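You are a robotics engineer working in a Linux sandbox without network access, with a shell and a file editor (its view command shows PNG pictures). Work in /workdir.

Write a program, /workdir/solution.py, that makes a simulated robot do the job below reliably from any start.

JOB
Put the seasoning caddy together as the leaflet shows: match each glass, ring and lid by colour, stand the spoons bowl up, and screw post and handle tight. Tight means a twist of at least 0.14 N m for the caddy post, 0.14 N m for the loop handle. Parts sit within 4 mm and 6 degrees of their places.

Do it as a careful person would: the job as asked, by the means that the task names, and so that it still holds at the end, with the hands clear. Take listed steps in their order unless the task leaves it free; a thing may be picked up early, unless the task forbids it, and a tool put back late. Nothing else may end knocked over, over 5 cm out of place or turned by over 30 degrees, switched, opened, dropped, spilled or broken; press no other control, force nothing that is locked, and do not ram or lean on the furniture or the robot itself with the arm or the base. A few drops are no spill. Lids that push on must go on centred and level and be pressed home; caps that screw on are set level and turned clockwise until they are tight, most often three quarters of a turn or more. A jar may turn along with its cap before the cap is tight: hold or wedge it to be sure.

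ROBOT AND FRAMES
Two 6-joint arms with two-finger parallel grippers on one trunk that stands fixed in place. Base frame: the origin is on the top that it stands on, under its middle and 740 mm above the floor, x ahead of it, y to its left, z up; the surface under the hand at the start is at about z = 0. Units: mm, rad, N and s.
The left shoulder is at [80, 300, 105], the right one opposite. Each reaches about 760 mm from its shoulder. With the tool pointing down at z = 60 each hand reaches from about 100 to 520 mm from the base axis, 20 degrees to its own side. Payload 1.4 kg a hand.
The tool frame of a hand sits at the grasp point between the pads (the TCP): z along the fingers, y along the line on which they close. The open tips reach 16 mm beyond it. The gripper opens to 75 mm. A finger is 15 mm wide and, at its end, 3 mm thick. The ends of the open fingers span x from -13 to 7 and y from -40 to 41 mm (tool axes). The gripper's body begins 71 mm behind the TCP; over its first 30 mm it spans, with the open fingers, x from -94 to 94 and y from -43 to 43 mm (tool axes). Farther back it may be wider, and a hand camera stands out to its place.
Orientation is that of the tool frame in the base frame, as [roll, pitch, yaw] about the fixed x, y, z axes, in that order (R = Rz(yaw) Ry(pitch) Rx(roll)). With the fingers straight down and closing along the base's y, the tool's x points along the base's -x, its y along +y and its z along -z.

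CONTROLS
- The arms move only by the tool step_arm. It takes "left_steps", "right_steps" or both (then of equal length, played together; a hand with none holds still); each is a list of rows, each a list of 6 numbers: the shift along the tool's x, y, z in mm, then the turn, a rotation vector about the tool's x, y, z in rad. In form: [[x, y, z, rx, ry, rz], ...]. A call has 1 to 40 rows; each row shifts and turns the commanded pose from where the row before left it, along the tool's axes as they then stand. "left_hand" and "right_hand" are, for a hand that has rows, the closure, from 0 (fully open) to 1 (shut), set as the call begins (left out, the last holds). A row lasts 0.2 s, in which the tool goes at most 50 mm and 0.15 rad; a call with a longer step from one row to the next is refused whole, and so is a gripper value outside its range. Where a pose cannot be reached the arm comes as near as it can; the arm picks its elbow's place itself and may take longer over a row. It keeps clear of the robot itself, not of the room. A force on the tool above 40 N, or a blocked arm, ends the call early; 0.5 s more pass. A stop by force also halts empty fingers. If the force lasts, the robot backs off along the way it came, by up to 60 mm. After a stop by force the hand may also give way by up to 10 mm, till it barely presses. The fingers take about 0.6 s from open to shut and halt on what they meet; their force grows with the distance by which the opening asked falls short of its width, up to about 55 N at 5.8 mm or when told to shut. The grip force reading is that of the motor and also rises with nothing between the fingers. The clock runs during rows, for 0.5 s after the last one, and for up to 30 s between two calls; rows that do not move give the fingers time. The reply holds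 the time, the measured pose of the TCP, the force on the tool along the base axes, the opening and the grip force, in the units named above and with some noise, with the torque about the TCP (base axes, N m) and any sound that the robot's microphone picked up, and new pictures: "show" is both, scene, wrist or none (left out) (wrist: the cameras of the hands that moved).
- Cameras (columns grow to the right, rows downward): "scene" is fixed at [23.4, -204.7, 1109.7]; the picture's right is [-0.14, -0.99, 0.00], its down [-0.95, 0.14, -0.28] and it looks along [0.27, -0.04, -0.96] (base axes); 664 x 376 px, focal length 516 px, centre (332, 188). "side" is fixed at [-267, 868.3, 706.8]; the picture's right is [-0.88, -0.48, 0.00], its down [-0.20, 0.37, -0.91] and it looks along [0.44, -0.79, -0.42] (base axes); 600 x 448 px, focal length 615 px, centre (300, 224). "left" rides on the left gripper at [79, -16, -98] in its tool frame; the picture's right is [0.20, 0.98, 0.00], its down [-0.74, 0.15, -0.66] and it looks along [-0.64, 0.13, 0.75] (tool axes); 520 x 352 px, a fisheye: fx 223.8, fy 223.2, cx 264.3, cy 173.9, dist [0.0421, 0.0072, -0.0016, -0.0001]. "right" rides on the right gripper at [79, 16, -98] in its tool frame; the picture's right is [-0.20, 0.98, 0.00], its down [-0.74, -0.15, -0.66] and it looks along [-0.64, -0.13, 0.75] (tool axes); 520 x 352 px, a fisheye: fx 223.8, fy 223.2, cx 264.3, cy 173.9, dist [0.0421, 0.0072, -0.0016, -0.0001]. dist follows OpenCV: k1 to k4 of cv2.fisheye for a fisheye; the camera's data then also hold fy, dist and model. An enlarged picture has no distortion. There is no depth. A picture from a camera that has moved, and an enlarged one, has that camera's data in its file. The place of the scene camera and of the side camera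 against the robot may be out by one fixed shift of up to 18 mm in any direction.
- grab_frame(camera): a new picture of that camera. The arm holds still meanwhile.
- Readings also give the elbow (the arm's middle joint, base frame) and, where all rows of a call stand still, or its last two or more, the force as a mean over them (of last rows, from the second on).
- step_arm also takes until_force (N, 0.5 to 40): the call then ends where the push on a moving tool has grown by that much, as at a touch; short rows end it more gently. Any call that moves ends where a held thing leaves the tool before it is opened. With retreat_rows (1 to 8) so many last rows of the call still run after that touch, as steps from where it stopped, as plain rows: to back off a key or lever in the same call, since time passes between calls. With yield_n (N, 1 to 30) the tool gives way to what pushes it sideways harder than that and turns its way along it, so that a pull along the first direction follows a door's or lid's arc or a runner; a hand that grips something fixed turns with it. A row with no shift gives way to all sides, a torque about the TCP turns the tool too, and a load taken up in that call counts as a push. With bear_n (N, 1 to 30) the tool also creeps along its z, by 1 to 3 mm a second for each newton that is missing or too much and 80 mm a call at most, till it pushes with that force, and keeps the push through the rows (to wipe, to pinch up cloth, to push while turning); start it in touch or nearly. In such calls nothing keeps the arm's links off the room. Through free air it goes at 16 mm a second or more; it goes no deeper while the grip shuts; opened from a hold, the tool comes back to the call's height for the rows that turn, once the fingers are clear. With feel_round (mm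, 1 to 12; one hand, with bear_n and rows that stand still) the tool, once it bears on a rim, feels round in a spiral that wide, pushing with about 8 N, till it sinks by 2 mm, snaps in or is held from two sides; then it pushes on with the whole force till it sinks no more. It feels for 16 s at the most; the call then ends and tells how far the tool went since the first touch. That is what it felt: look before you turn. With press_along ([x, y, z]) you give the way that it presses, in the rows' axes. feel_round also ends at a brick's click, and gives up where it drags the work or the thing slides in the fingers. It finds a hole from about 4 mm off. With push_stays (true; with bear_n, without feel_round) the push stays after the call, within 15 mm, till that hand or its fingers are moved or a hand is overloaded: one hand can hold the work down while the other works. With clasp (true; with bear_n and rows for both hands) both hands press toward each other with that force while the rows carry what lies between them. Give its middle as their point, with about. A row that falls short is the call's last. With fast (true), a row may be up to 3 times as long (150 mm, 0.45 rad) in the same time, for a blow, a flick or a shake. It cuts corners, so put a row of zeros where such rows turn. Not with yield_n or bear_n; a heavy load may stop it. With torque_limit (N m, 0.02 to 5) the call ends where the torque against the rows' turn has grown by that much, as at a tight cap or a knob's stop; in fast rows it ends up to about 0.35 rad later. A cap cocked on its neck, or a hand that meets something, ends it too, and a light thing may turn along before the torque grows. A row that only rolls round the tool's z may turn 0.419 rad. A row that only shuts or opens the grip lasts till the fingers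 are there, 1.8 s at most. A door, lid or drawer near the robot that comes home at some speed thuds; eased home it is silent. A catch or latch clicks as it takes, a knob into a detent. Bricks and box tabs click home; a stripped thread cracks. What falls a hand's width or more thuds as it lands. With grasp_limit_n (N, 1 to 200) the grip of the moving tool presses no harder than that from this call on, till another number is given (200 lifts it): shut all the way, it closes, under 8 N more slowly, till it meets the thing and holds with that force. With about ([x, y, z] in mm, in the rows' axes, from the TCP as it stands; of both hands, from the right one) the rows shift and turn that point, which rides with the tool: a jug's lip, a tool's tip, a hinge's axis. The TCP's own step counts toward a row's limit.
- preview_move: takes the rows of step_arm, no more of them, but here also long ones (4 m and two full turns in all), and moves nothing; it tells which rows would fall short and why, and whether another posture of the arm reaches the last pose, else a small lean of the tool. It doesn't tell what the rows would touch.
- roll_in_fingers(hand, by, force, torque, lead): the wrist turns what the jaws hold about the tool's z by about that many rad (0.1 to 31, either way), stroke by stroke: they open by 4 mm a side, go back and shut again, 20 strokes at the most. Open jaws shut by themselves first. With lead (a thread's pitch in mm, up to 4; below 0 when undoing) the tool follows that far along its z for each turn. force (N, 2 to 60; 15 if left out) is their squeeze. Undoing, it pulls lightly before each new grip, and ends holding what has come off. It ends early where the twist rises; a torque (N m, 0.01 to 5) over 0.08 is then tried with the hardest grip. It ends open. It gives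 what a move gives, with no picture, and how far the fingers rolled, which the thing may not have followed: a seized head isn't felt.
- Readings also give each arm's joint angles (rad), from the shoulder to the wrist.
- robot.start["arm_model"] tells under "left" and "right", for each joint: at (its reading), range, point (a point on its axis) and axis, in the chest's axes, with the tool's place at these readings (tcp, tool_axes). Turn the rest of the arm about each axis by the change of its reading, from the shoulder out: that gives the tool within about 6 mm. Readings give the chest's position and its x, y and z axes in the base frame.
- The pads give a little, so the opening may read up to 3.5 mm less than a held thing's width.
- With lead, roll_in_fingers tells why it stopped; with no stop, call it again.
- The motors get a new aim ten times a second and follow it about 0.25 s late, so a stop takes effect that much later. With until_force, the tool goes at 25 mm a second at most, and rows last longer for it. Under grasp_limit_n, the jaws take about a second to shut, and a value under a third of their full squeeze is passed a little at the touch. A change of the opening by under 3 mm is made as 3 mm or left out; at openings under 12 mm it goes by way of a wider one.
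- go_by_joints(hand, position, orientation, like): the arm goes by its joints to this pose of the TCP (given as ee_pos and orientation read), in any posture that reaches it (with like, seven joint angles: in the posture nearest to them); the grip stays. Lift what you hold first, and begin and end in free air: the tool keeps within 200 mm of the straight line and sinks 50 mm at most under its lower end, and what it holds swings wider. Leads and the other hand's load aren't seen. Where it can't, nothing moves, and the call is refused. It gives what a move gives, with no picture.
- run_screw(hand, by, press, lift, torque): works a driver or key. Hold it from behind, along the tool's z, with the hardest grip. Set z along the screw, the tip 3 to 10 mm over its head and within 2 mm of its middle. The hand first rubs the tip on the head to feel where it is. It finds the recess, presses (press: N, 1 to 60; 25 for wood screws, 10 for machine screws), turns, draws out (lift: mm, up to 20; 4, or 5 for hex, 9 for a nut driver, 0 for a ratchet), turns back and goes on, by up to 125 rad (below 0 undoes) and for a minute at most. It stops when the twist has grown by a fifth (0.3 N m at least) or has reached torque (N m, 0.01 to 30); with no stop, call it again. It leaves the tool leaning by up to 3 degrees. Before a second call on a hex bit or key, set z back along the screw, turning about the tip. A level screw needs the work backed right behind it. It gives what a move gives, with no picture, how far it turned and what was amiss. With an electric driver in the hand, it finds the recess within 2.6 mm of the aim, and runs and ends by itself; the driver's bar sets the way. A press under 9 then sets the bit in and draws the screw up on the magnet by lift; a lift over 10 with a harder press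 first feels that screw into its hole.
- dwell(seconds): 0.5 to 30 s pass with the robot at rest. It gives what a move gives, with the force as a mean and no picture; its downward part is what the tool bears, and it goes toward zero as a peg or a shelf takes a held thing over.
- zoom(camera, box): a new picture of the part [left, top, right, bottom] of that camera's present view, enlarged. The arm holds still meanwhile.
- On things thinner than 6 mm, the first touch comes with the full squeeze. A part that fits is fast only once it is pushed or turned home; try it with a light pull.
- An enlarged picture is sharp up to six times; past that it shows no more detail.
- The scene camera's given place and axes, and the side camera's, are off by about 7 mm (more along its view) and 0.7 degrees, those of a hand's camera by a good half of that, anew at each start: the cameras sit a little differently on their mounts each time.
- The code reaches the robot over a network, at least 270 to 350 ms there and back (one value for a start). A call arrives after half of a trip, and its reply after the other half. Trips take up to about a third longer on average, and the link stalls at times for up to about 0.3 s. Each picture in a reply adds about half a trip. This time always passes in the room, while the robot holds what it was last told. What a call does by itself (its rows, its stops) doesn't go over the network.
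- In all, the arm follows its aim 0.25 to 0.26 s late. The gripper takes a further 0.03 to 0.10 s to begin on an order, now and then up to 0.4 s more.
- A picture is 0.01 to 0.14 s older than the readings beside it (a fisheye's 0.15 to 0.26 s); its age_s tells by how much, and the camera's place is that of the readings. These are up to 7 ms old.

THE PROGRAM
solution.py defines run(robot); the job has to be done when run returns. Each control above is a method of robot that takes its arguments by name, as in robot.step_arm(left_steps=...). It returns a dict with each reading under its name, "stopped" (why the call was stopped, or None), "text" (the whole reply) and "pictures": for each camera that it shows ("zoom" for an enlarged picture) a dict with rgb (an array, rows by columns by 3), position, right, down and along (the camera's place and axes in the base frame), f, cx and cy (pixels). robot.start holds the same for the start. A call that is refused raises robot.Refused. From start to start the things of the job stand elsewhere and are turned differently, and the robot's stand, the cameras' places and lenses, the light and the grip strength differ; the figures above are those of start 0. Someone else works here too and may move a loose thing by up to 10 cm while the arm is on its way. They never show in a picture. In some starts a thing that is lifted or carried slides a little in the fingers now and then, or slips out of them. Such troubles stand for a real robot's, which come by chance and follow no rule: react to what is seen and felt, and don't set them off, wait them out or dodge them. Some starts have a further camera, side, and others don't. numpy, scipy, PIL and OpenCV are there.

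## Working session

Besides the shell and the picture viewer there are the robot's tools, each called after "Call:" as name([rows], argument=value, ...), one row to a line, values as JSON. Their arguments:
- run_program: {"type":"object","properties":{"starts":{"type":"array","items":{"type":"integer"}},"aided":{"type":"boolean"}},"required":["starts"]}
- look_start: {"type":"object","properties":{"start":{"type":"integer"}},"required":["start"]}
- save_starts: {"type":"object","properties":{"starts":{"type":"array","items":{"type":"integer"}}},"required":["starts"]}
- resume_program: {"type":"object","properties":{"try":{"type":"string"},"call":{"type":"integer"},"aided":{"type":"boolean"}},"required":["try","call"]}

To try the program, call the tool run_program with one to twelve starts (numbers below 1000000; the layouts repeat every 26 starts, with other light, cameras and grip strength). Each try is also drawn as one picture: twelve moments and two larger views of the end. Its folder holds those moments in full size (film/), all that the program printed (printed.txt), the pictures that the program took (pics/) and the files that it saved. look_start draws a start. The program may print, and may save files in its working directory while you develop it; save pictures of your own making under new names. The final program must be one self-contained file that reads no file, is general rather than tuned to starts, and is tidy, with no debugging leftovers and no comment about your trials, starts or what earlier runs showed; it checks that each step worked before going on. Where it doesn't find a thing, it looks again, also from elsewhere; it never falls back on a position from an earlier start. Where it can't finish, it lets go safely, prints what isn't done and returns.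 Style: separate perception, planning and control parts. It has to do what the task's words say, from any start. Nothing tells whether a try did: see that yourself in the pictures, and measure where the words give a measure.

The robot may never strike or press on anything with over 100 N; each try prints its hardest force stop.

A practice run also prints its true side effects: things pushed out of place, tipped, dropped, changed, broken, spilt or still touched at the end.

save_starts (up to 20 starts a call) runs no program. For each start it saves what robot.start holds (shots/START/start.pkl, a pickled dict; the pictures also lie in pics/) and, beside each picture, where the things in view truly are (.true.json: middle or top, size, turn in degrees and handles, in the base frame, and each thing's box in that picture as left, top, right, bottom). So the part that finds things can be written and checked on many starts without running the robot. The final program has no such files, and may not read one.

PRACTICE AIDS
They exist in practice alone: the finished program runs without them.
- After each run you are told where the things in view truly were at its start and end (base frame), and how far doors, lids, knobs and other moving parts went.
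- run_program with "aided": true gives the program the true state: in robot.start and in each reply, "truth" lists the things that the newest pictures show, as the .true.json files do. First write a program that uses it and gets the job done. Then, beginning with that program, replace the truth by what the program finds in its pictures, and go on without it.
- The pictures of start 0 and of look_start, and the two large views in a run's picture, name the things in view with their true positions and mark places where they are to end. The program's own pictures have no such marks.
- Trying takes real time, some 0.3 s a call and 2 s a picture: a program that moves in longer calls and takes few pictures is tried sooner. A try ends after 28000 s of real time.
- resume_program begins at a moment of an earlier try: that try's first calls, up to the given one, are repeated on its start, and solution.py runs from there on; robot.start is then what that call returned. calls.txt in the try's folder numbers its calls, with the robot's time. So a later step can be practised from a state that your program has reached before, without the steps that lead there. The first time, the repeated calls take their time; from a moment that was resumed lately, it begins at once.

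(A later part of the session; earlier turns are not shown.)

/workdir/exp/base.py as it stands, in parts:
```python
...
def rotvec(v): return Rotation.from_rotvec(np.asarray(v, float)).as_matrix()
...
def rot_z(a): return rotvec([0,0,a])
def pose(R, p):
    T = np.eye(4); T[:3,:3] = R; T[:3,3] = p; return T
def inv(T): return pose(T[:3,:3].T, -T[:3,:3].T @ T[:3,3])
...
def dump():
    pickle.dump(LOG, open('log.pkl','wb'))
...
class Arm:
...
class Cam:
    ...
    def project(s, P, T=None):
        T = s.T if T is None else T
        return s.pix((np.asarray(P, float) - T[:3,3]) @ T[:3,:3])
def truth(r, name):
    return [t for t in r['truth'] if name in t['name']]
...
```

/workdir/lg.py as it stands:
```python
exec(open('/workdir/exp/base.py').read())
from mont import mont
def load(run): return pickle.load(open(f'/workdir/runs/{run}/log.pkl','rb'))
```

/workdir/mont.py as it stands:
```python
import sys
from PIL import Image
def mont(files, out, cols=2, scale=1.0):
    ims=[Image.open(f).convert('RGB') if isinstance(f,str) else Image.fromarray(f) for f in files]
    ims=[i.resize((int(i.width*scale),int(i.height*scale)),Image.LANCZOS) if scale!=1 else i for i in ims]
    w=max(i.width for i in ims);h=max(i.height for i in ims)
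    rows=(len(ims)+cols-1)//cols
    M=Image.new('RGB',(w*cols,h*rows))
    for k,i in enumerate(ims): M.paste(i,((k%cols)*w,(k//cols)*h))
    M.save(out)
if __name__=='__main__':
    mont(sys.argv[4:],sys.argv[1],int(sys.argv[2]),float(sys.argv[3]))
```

View /workdir/tmp/a.png

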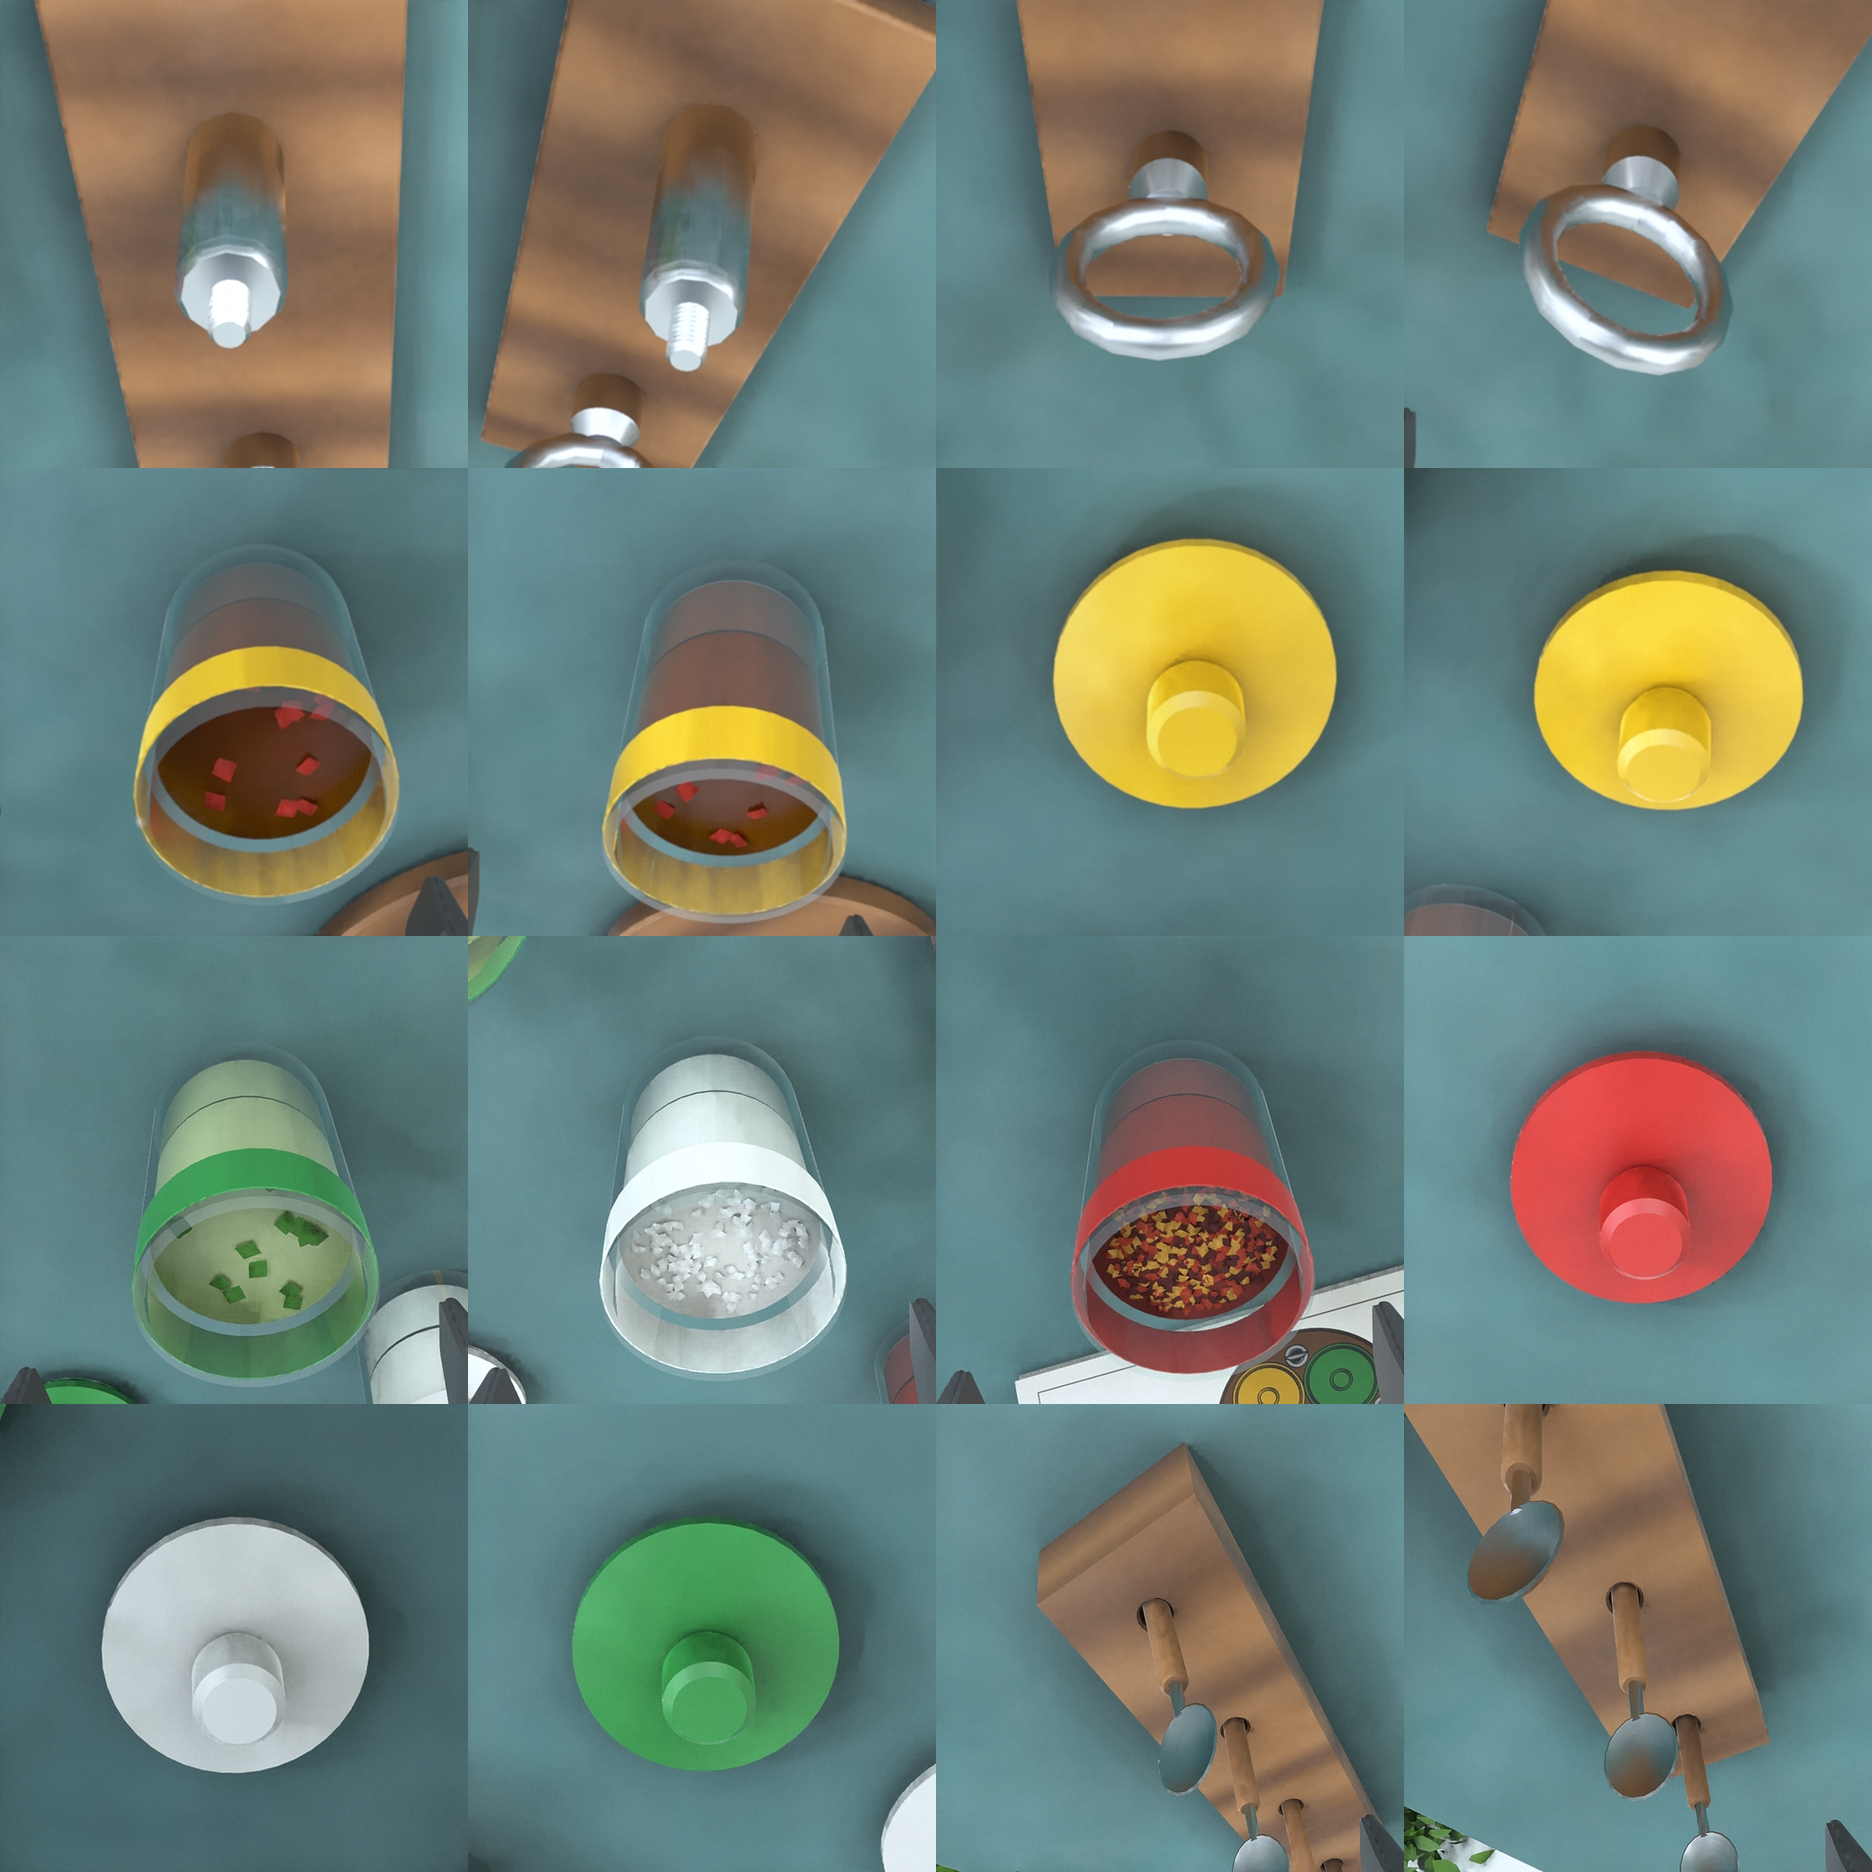

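View /workdir/tmp/b.png

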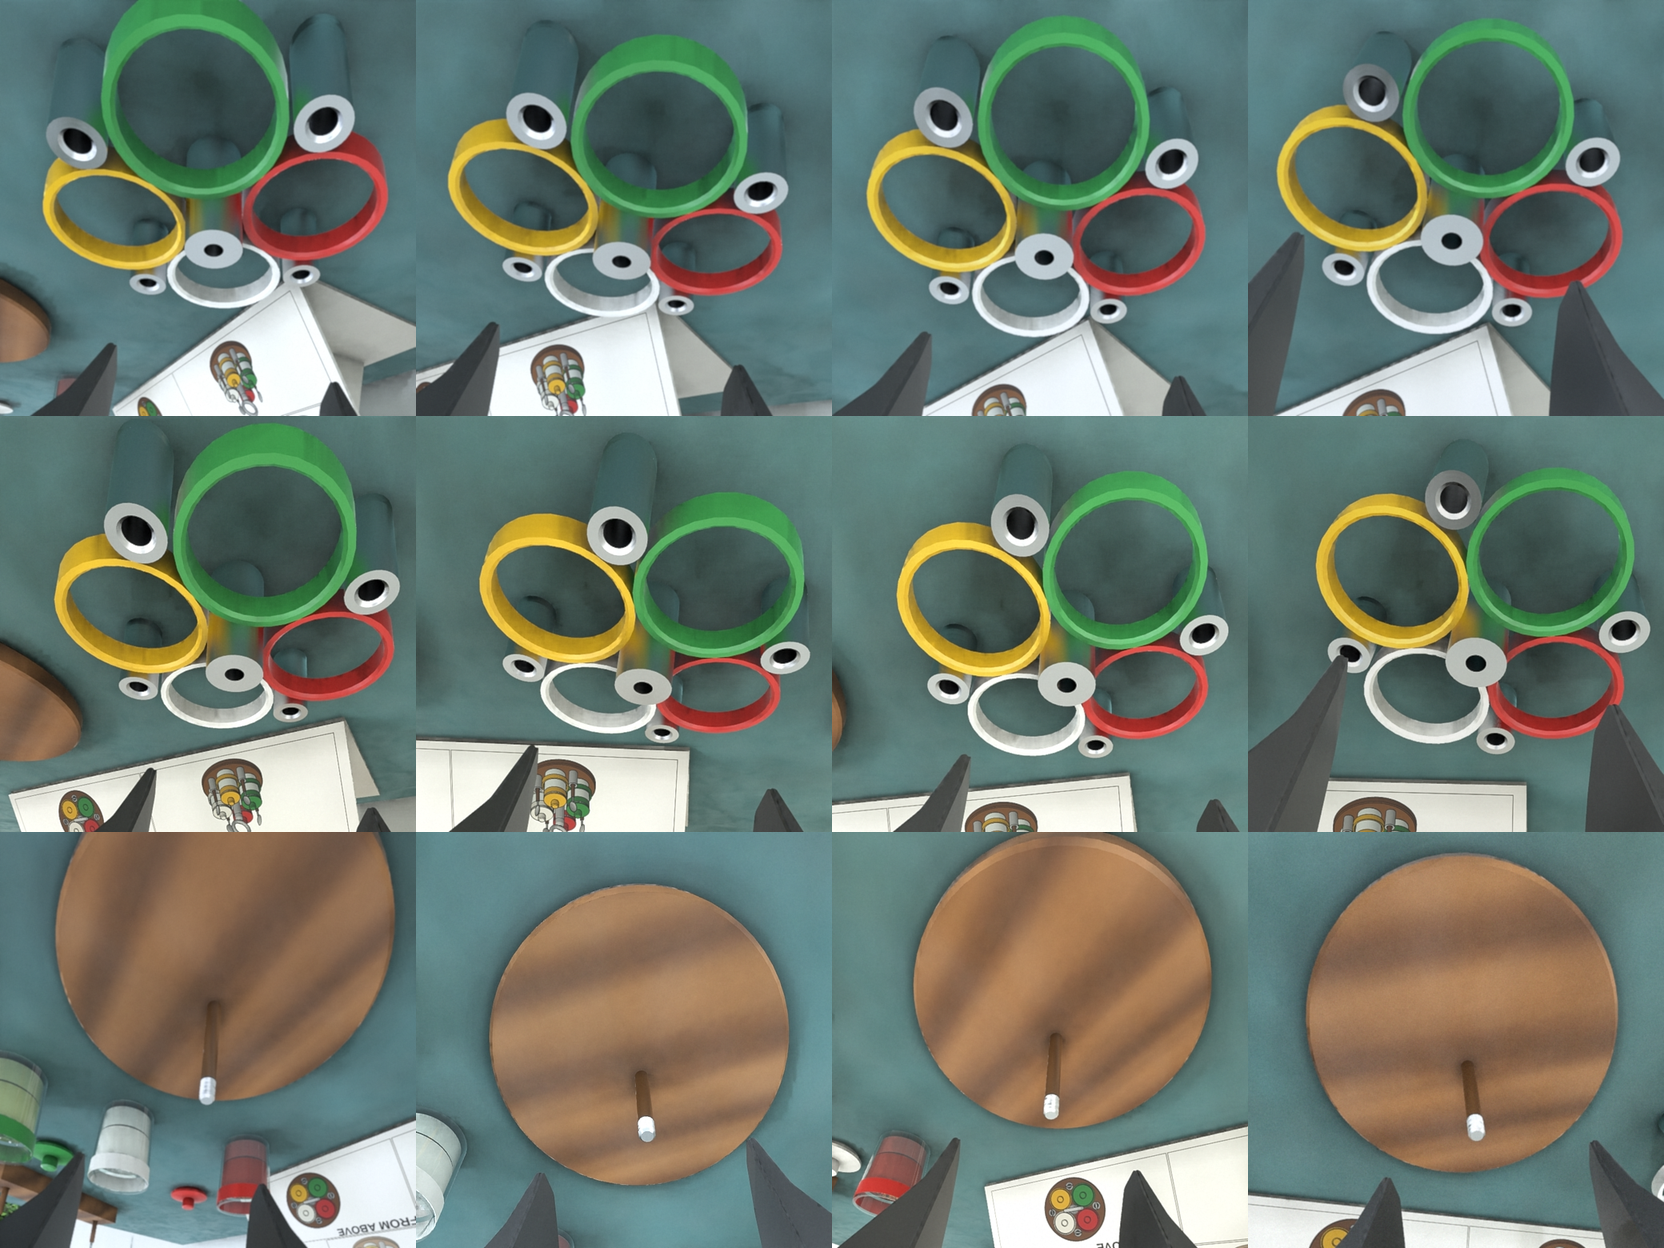

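```bash
cd /workdir
python3 - <<'EOF'
exec(open('lg.py').read())
import json
# colour statistics
def chroma(rgb):
    x=np.log(cv2.GaussianBlur(rgb,(0,0),0.8).astype(np.float32)+8)
    return np.dstack([x[...,0]-x[...,1],x[...,2]-x[...,1],x[...,1]])
for i in range(13):
    s=pickle.load(open(f'shots/{i}/start.pkl','rb'))
    t=json.load(open(f'shots/{i}/pics/000_scene.true.json'))['things']
    c=Cam(s['pictures']['scene']);ch=chroma(c.rgb)
    g=np.array([[x,y,0] for x in range(100,480,10) for y in range(-400,300,10)],float)
    def at(P):
        u=np.round(c.project(P)).astype(int);u[:,0]=u[:,0].clip(0,663);u[:,1]=u[:,1].clip(0,375);return ch[u[:,1],u[:,0]]
    v=at(g); v=v[v[:,0]<np.percentile(v[:,0],60)]; m=np.median(v,0)
    out=f'{i} table {m} {np.exp(m[2]):.0f}'
    for n,z in (('foot',14),('red lid',15),('green lid',15),('yellow lid',15),('white lid',15)):
        p=[x['centre'] for x in t if n in x['name']][0]
        out+=f" | {n[:3]} {np.median(at(np.array([[p[0]+a,p[1]+b,z] for a in (-8,0,8) for b in (-8,0,8)])),0)-m}"
    print(out)
    for h in ('left','right'):
        ch=chroma(s['pictures'][h]['rgb']); v=ch[10:140,150:370].reshape(-1,3); v=v[v[:,0]<np.percentile(v[:,0],60)]; m=np.median(v,0)
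        print('     ',h,m,'grip',np.median(ch[315:335,220:300].reshape(-1,3),0)-m,end='')
    print()
EOF
```

```text
0 table [-0.28  0.01  4.79] 120 | foo [ 0.58 -0.28 -0.11] | red [ 0.    0.01 -0.16] | gre [-0.03  0.   -0.13] | yel [ 0.01 -0.01  0.08] | whi [ 0.03  0.   -0.12]
      left [-0.31  0.03  4.74] grip [ 0.25  0.03 -0.6 ]      right [-0.33  0.04  4.7 ] grip [ 0.26  0.02 -0.57]
1 table [-0.22 -0.02  4.52] 92 | foo [ 0.51 -0.21 -0.3 ] | red [ 1.18 -0.02 -0.67] | gre [-0.31 -0.43  0.17] | yel [ 0.46 -0.83  0.32] | whi [ 0.24 -0.    0.56]
      left [-0.22 -0.07  4.48] grip [ 0.23  0.02 -0.32]      right [-0.27 -0.07  4.57] grip [ 0.25  0.02 -0.39]
2 table [-0.28  0.02  4.77] 118 | foo [ 0.53 -0.22 -0.32] | red [ 1.36 -0.06 -0.75] | gre [-0.43 -0.55  0.09] | yel [ 0.28 -0.02  0.8 ] | whi [ 0.26 -0.02  0.68]
      left [-0.21 -0.04  4.77] grip [ 0.23  0.03 -0.38]      right [-0.22 -0.01  4.49] grip [ 0.22  0.03 -0.27]
3 table [-0.25 -0.08  4.73] 113 | foo [ 0.55 -0.28 -0.35] | red [ 0.85 -0.03 -0.33] | gre [-0.25 -0.47  0.08] | yel [ 0.45 -0.9   0.43] | whi [ 0.25  0.04 -0.11]
      left [-0.25 -0.06  4.77] grip [ 0.25  0.03 -0.32]      right [-0.24 -0.08  4.75] grip [ 0.26  0.01 -0.53]
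4 table [-0.24 -0.03  4.74] 114 | foo [ 0.58 -0.31 -0.06] | red [0.25 0.01 0.66] | gre [0.27 0.02 0.76] | yel [ 0.05 -0.02 -0.09] | whi [ 0.26  0.03 -0.91]
      left [-0.25 -0.03  4.51] grip [ 0.23  0.03 -0.28]      right [-0.28  0.02  4.56] grip [ 0.23  0.01 -0.33]
5 table [-0.21 -0.01  4.66] 106 | foo [ 0.52 -0.25 -0.08] | red [ 1.16 -0.03 -0.67] | gre [-0.26 -0.38 -0.09] | yel [ 0.36 -0.44  0.13] | whi [ 0.22 -0.01  0.4 ]
      left [-0.23  0.    4.65] grip [ 0.25  0.03 -0.59]      right [-0.25  0.01  4.64] grip [ 0.25  0.02 -0.4 ]
6 table [-0.29 -0.06  4.7 ] 110 | foo [ 0.54 -0.26 -0.14] | red [ 1.19 -0.01 -0.61] | gre [-0.25 -0.38  0.02] | yel [ 0.45 -0.79  0.28] | whi [ 0.24 -0.    0.44]
      left [-0.26 -0.04  4.76] grip [ 0.26  0.01 -0.53]      right [-0.27 -0.04  4.82] grip [ 0.26  0.01 -0.6 ]
7 table [-0.37  0.03  4.63] 103 | foo [ 0.54 -0.23 -0.37] | red [ 1.18 -0.03 -0.51] | gre [-0.39 -0.53 -0.01] | yel [ 0.26  0.02 -0.16] | whi [ 0.27 -0.01  0.58]
      left [-0.26 -0.04  4.47] grip [ 0.24  0.04 -0.26]      right [-0.28  0.01  4.56] grip [ 0.24  0.02 -0.34]
8 table [-0.23  0.02  4.79] 120 | foo [ 0.54 -0.23 -0.3 ] | red [0.25 0.   0.66] | gre [-0.19 -0.34  0.11] | yel [ 0.45 -0.77  0.44] | whi [0.25 0.01 0.6 ]
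      left [-0.22 -0.01  4.66] grip [ 0.24  0.03 -0.71]      right [-0.24  0.    4.77] grip [ 0.22  0.01 -0.58]
9 table [-0.24 -0.03  4.8 ] 121 | foo [ 0.57 -0.28 -0.13] | red [0.27 0.02 0.69] | gre [ 0.26  0.05 -0.48] | yel [ 0.26 -0.3   0.02] | whi [0.26 0.02 0.68]
      left [-0.25  0.    4.47] grip [ 0.23  0.02 -0.66]      right [-0.27  0.    4.66] grip [ 0.25  0.01 -0.43]
10 table [-0.25 -0.06  4.62] 102 | foo [ 0.5  -0.19 -0.27] | red [ 0.27 -0.01 -0.69] | gre [-0.32 -0.45  0.12] | yel [0.25 0.02 0.73] | whi [0.26 0.   0.61]
      left [-0.25 -0.08  4.8 ] grip [ 0.23  0.03 -0.46]      right [-0.26 -0.01  4.47] grip [ 0.24  0.01 -0.41]
11 table [-0.23 -0.09  4.42] 83 | foo [ 0.54 -0.24 -0.28] | red [ 0.92 -0.03 -0.59] | gre [-0.29 -0.43  0.05] | yel [ 0.45 -0.72  0.62] | whi [ 0.25 -0.02  0.62]
      left [-0.19 -0.1   4.23] grip [ 0.22  0.04 -0.34]      right [-0.25 -0.07  4.33] grip [ 0.23  0.01 -0.31]
12 table [-0.25 -0.03  4.71] 111 | foo [ 0.53 -0.22 -0.29] | red [ 1.24 -0.05 -0.54] | gre [0.23 0.01 0.39] | yel [ 0.44 -0.78  0.5 ] | whi [ 0.25 -0.01  0.53]
      left [-0.25  0.02  4.62] grip [ 0.27  0.01 -0.63]      right [-0.27 -0.01  4.62] grip [ 0.27  0.02 -0.59]
```

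```bash
mkdir -p /workdir/src; cd /workdir; cat > exp/vis0.py <<'EOF'
# dev version of the vision core, used for measuring geometry
MATS = ['table','wood','red','green','yellow','white','steel','mirror','hole','hand','filling','any']
MI = {m:i for i,m in enumerate(MATS)}
class Shape:
    def __init__(s, lathes):
        V=[];S=[]
        for cx,cy,prof in lathes:
            for k,(r,z,m) in enumerate(prof):
                V.append((cx,cy,r,z))
                if m is not None and k+1<len(prof): S.append((len(V)-1,len(V),MI[m]))
        s.V=np.array(V,float); s.S=np.array(S)
    def cast(s,o,D):
        A=s.V[s.S[:,0]];B=s.V[s.S[:,1]]
        px=o[0]-A[:,0];py=o[1]-A[:,1];dz=B[:,3]-A[:,3];flat=np.abs(dz)<1e-6
        k=(B[:,2]-A[:,2])/np.where(flat,1,dz); r=A[:,2]+k*(o[2]-A[:,3])
        dx,dy,dzz=D[:,0:1],D[:,1:2],D[:,2:3]
        a=dx*dx+dy*dy-(k*dzz)**2; b=dx*px+dy*py-r*k*dzz; c=px*px+py*py-r*r
        with np.errstate(all='ignore'):
            root=np.sqrt(b*b-a*c); T=np.full(a.shape,np.inf)
            lo=np.minimum(A[:,3],B[:,3]);hi=np.maximum(A[:,3],B[:,3])
            for t in ((-b-root)/a,(-b+root)/a):
                z=o[2]+t*dzz
                T=np.where((t>0)&(z>=lo)&(z<=hi)&(t<T)&~flat,t,T)
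            t=(A[:,3]-o[2])/dzz; rr=np.hypot(px+t*dx,py+t*dy)
            T=np.where(flat&(t>0)&(rr>=np.minimum(A[:,2],B[:,2]))&(rr<=np.maximum(A[:,2],B[:,2])),t,T)
        j=T.argmin(1); t=T[np.arange(len(j)),j]
        return t,np.where(np.isfinite(t),s.S[j,2],0)
    def samples(s,o,f,gap=5):
        out=[]
        for i,(cx,cy,r,z) in enumerate(s.V):
            if r<=0: continue
            n=max(12,int(2*np.pi*r*f/np.linalg.norm(o-[cx,cy,z])/gap)); ph=np.arange(n)*2*np.pi/n
            out.append(np.c_[np.full(n,i),np.full(n,i),np.zeros(n),ph,-np.sin(ph),np.cos(ph),np.zeros(n)])
        for i,j,m in s.S:
            A,B=s.V[i],s.V[j];dz=B[3]-A[3]
            if abs(dz)<2: continue
            k=(B[2]-A[2])/dz;v=o[:2]-A[:2];c=(A[2]+k*(o[2]-A[3]))/np.hypot(*v)
            if abs(c)>=1: continue
            n=max(1,int(abs(dz)*f/np.linalg.norm(o-[A[0],A[1],A[3]])/gap*0.7));w=(np.arange(n)+.5)/n
            for sg in(-1,1):
                ph=math.atan2(v[1],v[0])+sg*math.acos(c)
                out.append(np.c_[np.full(n,i),np.full(n,j),w,np.full(n,ph),np.tile([k*math.cos(ph),k*math.sin(ph),1],(n,1))])
        return np.vstack(out)
    def points(s,E):
        v=s.V[E[:,0].astype(int)]*(1-E[:,2:3])+s.V[E[:,1].astype(int)]*E[:,2:3]
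        return np.c_[v[:,0]+v[:,2]*np.cos(E[:,3]),v[:,1]+v[:,2]*np.sin(E[:,3]),v[:,3]]
    def edges(s,cam,C,gap=5,off=1.0):
        """C: camera pose in part frame"""
        o=C[:3,3];E=s.samples(o,cam.f,gap);X=s.points(E);D=X-o;dist=np.linalg.norm(D,axis=1,keepdims=True)
        m=np.cross(E[:,4:],D);m/=np.linalg.norm(m,axis=1,keepdims=True);m*=dist/cam.f*off
        t1,m1=s.cast(o,D+m);t2,m2=s.cast(o,D-m)
        ok=(np.maximum(t1,t2)>1-0.7/dist[:,0])&(m1!=m2)
        sw=t1<t2; m=np.where(sw[:,None],-m,m); a=np.where(sw,m1,m2);b=np.where(sw,m2,m1)
        u=cam.project(X,C);tg=cam.project(X+E[:,4:]*.01,C)-u;n=np.c_[tg[:,1],-tg[:,0]];n/=np.linalg.norm(n,axis=1,keepdims=True)+1e-12
        n*=np.sign(((cam.project(X+m,C)-u)*n).sum(1))[:,None]
        H,W=cam.rgb.shape[:2]; ok&=(u[:,0]>3)&(u[:,0]<W-4)&(u[:,1]>3)&(u[:,1]<H-4)
        return E[ok],u[ok],n[ok],a[ok],b[ok]
def chroma(rgb,sig=0.8):
    x=np.log(cv2.GaussianBlur(rgb,(0,0),sig).astype(np.float32)+8)
    return np.dstack([x[...,0]-x[...,1],x[...,2]-x[...,1],x[...,1]])
def classes(rgb):
    ch=chroma(rgb); v=ch[::4,::4].reshape(-1,3); t=v[(v[:,0]<-.12)&(v[:,0]>-.5)&(v[:,1]>-.18)]; m=np.median(t,0)
    a,b,l=[ch[...,i]-m[i] for i in range(3)]
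    def sg(x): return 1/(1+np.exp(-np.clip(x,-30,30)))
    C=np.zeros(a.shape+(len(MATS),),np.float32)
    C[...,0]=sg((.13-np.abs(a))/.03)*sg((.15-np.abs(b))/.04)
    C[...,1]=sg((a-.33)/.04)*sg((.95-a)/.06)*sg((-b-.1)/.03)*sg((b+.58)/.05)
    C[...,2]=sg((a-.7)/.1)*sg((b+.2)/.05)
    C[...,3]=sg((-a+.0)/.05)*sg((-b-.22)/.05)
    C[...,4]=sg((a-.2)/.05)*sg((-b-.55)/.07)*sg((.75-a)/.06)
    C[...,5]=sg((a-.11)/.03)*sg((.42-a)/.04)*sg((.15-np.abs(b))/.04)*sg((l-.12)/.07)
    C[...,6]=C[...,5]
    C[...,8]=sg((-l-.75)/.1)
    C[...,9]=sg((a-.14)/.03)*sg((.38-a)/.04)*sg((.12-np.abs(b))/.03)*sg((.0-l)/.07)
    return C
KNOWN=np.array([1,1,1,1,1,1,1,0,1,1,0,0],bool)
def samp(img,U):
    U=U.astype(np.float32)-0.5
    if img.ndim==3 and img.shape[2]>4: return np.concatenate([cv2.remap(np.ascontiguousarray(img[...,k:k+4]),U[...,0],U[...,1],cv2.INTER_LINEAR) for k in range(0,img.shape[2],4)],-1)
    return cv2.remap(img,U[...,0],U[...,1],cv2.INTER_LINEAR,borderMode=cv2.BORDER_REPLICATE)
def prep(cam):
    if not hasattr(cam,'cl'):
        cam.cl=classes(cam.rgb); cam.sm=cv2.GaussianBlur(cam.rgb.astype(np.float32),(0,0),0.8)
def profiles(cam,u,n,a,b,R,signed=True):
    s=np.arange(-R-3,R+3.01,.5);U=u[:,None]+n[:,None]*s[None,:,None]
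    I=samp(cam.sm,U);Cl=samp(cam.cl,U)
    g=np.linalg.norm(I[:,7:-5]-I[:,5:-7],axis=2)
    i=np.arange(len(u));Pa=Cl[i,:,a];Pb=Cl[i,:,b]
    wa=Pa[:,1:-11]*(1-Pa[:,11:-1]);wb=Pb[:,11:-1]*(1-Pb[:,1:-11])
    w=np.where(KNOWN[a][:,None],np.maximum(wa,np.where(KNOWN[b]&(b>0),0.7,0)[:,None]*wb),np.where((KNOWN[b]&(b>0))[:,None],wb,.3))
    if not signed: w=w*0+1
    peak=np.zeros_like(g,bool);peak[:,1:-1]=(g[:,1:-1]>=g[:,:-2])&(g[:,1:-1]>g[:,2:])
    sub=np.zeros_like(g);sub[:,1:-1]=.25*(g[:,:-2]-g[:,2:])/np.minimum(g[:,:-2]-2*g[:,1:-1]+g[:,2:],-1e-6)
    return s[6:-6]+sub*peak,peak*w*g/(g+12)
def twist(d): return pose(rotvec(d[3:]),d[:3])
def coarse(cam,sh,C,R=70):
    E,u,n,a,b=sh.edges(cam,C,gap=8,off=1.5)
    best=None;H,W=cam.rgb.shape[:2];cl=cv2.GaussianBlur(cam.cl,(0,0),2.5)
    k=KNOWN[a];u,n,a=u[k],n[k],a[k]
    g=np.arange(-R,R+1,2);S=np.stack(np.meshgrid(g,g),-1).reshape(-1,2)
    def at(v):
        p=(v[:,None]+S[None]).astype(int);return cl[p[...,1].clip(0,H-1),p[...,0].clip(0,W-1),a[:,None]]
    sc=(at(u-4*n)*(1-at(u+4*n))).mean(0);j=sc.argmax()
    u0=u.mean(0);ray=lambda p:np.array([(p[0]-cam.cx)/cam.f,(p[1]-cam.cy)/cam.f,1])
    r0,r1=ray(u0),ray(u0+S[j]);w=np.cross(r1,r0)/np.linalg.norm(r0)/np.linalg.norm(r1)
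    return C@pose(rotvec(w),[0,0,0]),sc[j]
def match(cam,sh,C,sig,signed=True,gap=5):
    E,u,n,a,b=sh.edges(cam,C,gap)
    s,sc=profiles(cam,u,n,a,b,int(np.ceil(2.5*sig)),signed)
    sc=sc*np.exp(-.5*(s/sig)**2);j=sc.argmax(1);i=np.arange(len(j))
    return E,u,n,s[i,j],sc[i,j]
def refine(cam,sh,C,sigs=(12,8,5,3,2,1.5),prior=(10,10,10,.1,.1,.1),signed=True):
    tot=np.zeros(6);L=np.diag(1/np.array(prior)**2)
    for sig in sigs:
        E,u,n,s,w0=match(cam,sh,C,sig,signed);X=sh.points(E)
        J=np.stack([((cam.project(X,twist(np.eye(6)[k]*1e-4)@C)-u)*n).sum(1)/1e-4 for k in range(6)],1)
        d=np.zeros(6)
        for it in range(6):
            r=s-J@d;w=w0/(1+(r/(sig*.4))**2)/sig**2
            d=np.linalg.solve(J.T@(J*w[:,None])+L,J.T@(w*s)-L@tot)
        tot+=d;C=twist(d)@C
    r=s-J@d;good=(w0>.1)&(np.abs(r)<1.5)
    return C,good.mean(),np.sqrt((r[good]**2).mean())
def overlay(cam,sh,C,scale=1,gap=4):
    prep(cam);im=cv2.resize(cam.rgb,None,fx=scale,fy=scale,interpolation=cv2.INTER_CUBIC)
    E,u,n,s,w=match(cam,sh,C,1.5,True,gap)
    for p,ww in zip(u,w): cv2.circle(im,tuple((p*scale*16-8).astype(int)),12,(255,0,255) if ww>.1 else (0,0,0),-1,cv2.LINE_AA,4)
    return im
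def bundle(views,make,g,free,signed=True,rounds=4,lock=(),sig=2):
    """views: list of [cam, C]"""
    for rd in range(rounds):
        sh=make(g);ng=len(free);H=np.eye(ng)*1e-2;B=np.zeros(ng);back=[];res=[]
        for v in views:
            cam,C=v;E,u,n,s,w0=match(cam,sh,C,sig,signed,3);X=sh.points(E)
            J=np.stack([((cam.project(X,twist(np.eye(6)[k]*1e-4)@C)-u)*n).sum(1)/1e-4 for k in range(6)],1)
            G=np.stack([((cam.project(make({**g,k:g[k]+1e-3}).points(E),C)-u)*n).sum(1)/1e-3 for k in free],1)
            w=w0/(1+(s/1.)**2);Lp=np.diag([1e-3]*3+[1.]*3)
            for k in lock: Lp[k,k]=1e9
            Hj=np.linalg.inv(J.T@(J*w[:,None])+Lp);JG=J.T@(G*w[:,None]);Js=J.T@(w*s)
            H+=G.T@(G*w[:,None])-JG.T@Hj@JG;B+=G.T@(w*s)-JG.T@Hj@Js;back.append((Hj,JG,Js));res.append(s[w0>.1])
        d=np.linalg.solve(H,B);g={**g,**{k:g[k]+x for k,x in zip(free,d)}}
        for v,(Hj,JG,Js) in zip(views,back): v[1]=twist(Hj@(Js-JG@d))@v[1]
    sd=np.sqrt(np.diag(np.linalg.inv(H)))*.5
    print('med res',np.median(np.abs(np.concatenate(res))),' '.join(f'{k}={g[k]:.2f}({x:.2f})' for k,x in zip(free,sd)))
    return g
def part_pose(t,yaw=None):
    return pose(rot_z(math.radians(t['yaw']+90 if yaw is None else yaw)),[t['centre'][0],t['centre'][1],0])
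EOF
cat > exp/g_frame.py <<'EOF'
exec(open('lg.py').read());exec(open('exp/vis0.py').read())
def make(g):
    L=[]
    for c,(sx,sy) in dict(red=(1,1),white=(1,-1),green=(-1,1),yellow=(-1,-1)).items():
        L.append((sx*g['rc'],sy*g['rc'],[(g['ri'],g['z0'],c),(g['ro'],g['z0'],c),(g['ro'],g['z1'],c),(g['ri']+1.8,g['z1'],c),(g['ri'],g['z1']-g['ch'],c),(g['ri'],g['z0'],None)]))
    for sx,sy in((1,0),(0,1),(-1,0),(0,-1)):
        L.append((sx*g['tc'],sy*g['tc'],[(g['tr'],0,'mirror'),(g['tr'],g['tz'],'steel'),(g['tcr'],g['tz'],'filling'),(g['th'],g['tz']-g['td'],'hole'),(g['th'],4,'hole'),(0,4,None)]))
    L.append((0,0,[(g['hr'],0,'mirror'),(g['hr'],g['hz'],'steel'),(g['hh'],g['hz'],'hole'),(g['hh'],0,None)]))
    return Shape(L)
g=dict(rc=32.5,ri=28,ro=32,z0=26,z1=38,ch=2,tc=64,tr=10.5,tz=42,tcr=7,th=5,td=2,hr=13,hz=52,hh=4.3)
if __name__=='__main__':
  views=[]
  for run in('004_start0','004_start7'):
    L=load(run);Tp=part_pose(truth(L[0],'frame')[0])
    for d in L:
        if d['tag']!='frame':continue
        cam=Cam(d['pictures']['zoom']);prep(cam);sh=make(g)
        C,sc=coarse(cam,sh,inv(Tp)@cam.T);C,q,rms=refine(cam,sh,C)
        views.append([cam,C])
  t=time.time()
  for k in range(3): g=bundle(views[::2],make,g,[k for k in g if k not in('hz','tc')])
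  for v in views: v[1]=refine(v[0],make(g),v[1],(5,3,2))[0]
  g=bundle(views,make,g,[k for k in g if k not in('hz','tc')],rounds=3)
  pickle.dump((g,[v[1] for v in views]),open('tmp/frame.pkl','wb'))
  mont([overlay(views[i][0],make(g),views[i][1],1.7) for i in(1,35)],'tmp/a.png')
EOF
time python3 exp/g_frame.py
```

```text
med res 0.1781512275338173 rc=33.02(0.00) ri=28.57(0.00) ro=32.96(0.00) z0=24.06(0.01) z1=36.10(0.01) ch=1.73(0.01) tr=10.55(0.00) tz=38.00(0.01) tcr=6.52(0.01) th=5.02(0.00) td=1.68(0.01) hr=13.58(0.01) hh=4.41(0.01)
med res 0.1646254062652588 rc=33.02(0.00) ri=28.59(0.00) ro=32.98(0.00) z0=24.03(0.01) z1=36.07(0.01) ch=1.69(0.01) tr=10.56(0.00) tz=37.99(0.01) tcr=6.52(0.01) th=5.04(0.00) td=1.72(0.01) hr=13.58(0.01) hh=4.41(0.01)
med res 0.16473473608493805 rc=33.02(0.00) ri=28.59(0.00) ro=32.98(0.00) z0=24.03(0.01) z1=36.07(0.01) ch=1.68(0.01) tr=10.56(0.00) tz=37.99(0.01) tcr=6.52(0.01) th=5.04(0.00) td=1.73(0.01) hr=13.58(0.01) hh=4.41(0.01)
med res 0.1636037826538086 rc=33.02(0.00) ri=28.59(0.00) ro=32.97(0.00) z0=24.03(0.01) z1=36.07(0.01) ch=1.68(0.01) tr=10.56(0.00) tz=37.99(0.01) tcr=6.52(0.00) th=5.04(0.00) td=1.72(0.01) hr=13.58(0.00) hh=4.41(0.01)
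real	0m37.932s
user	0m36.125s
sys	0m2.431s
```

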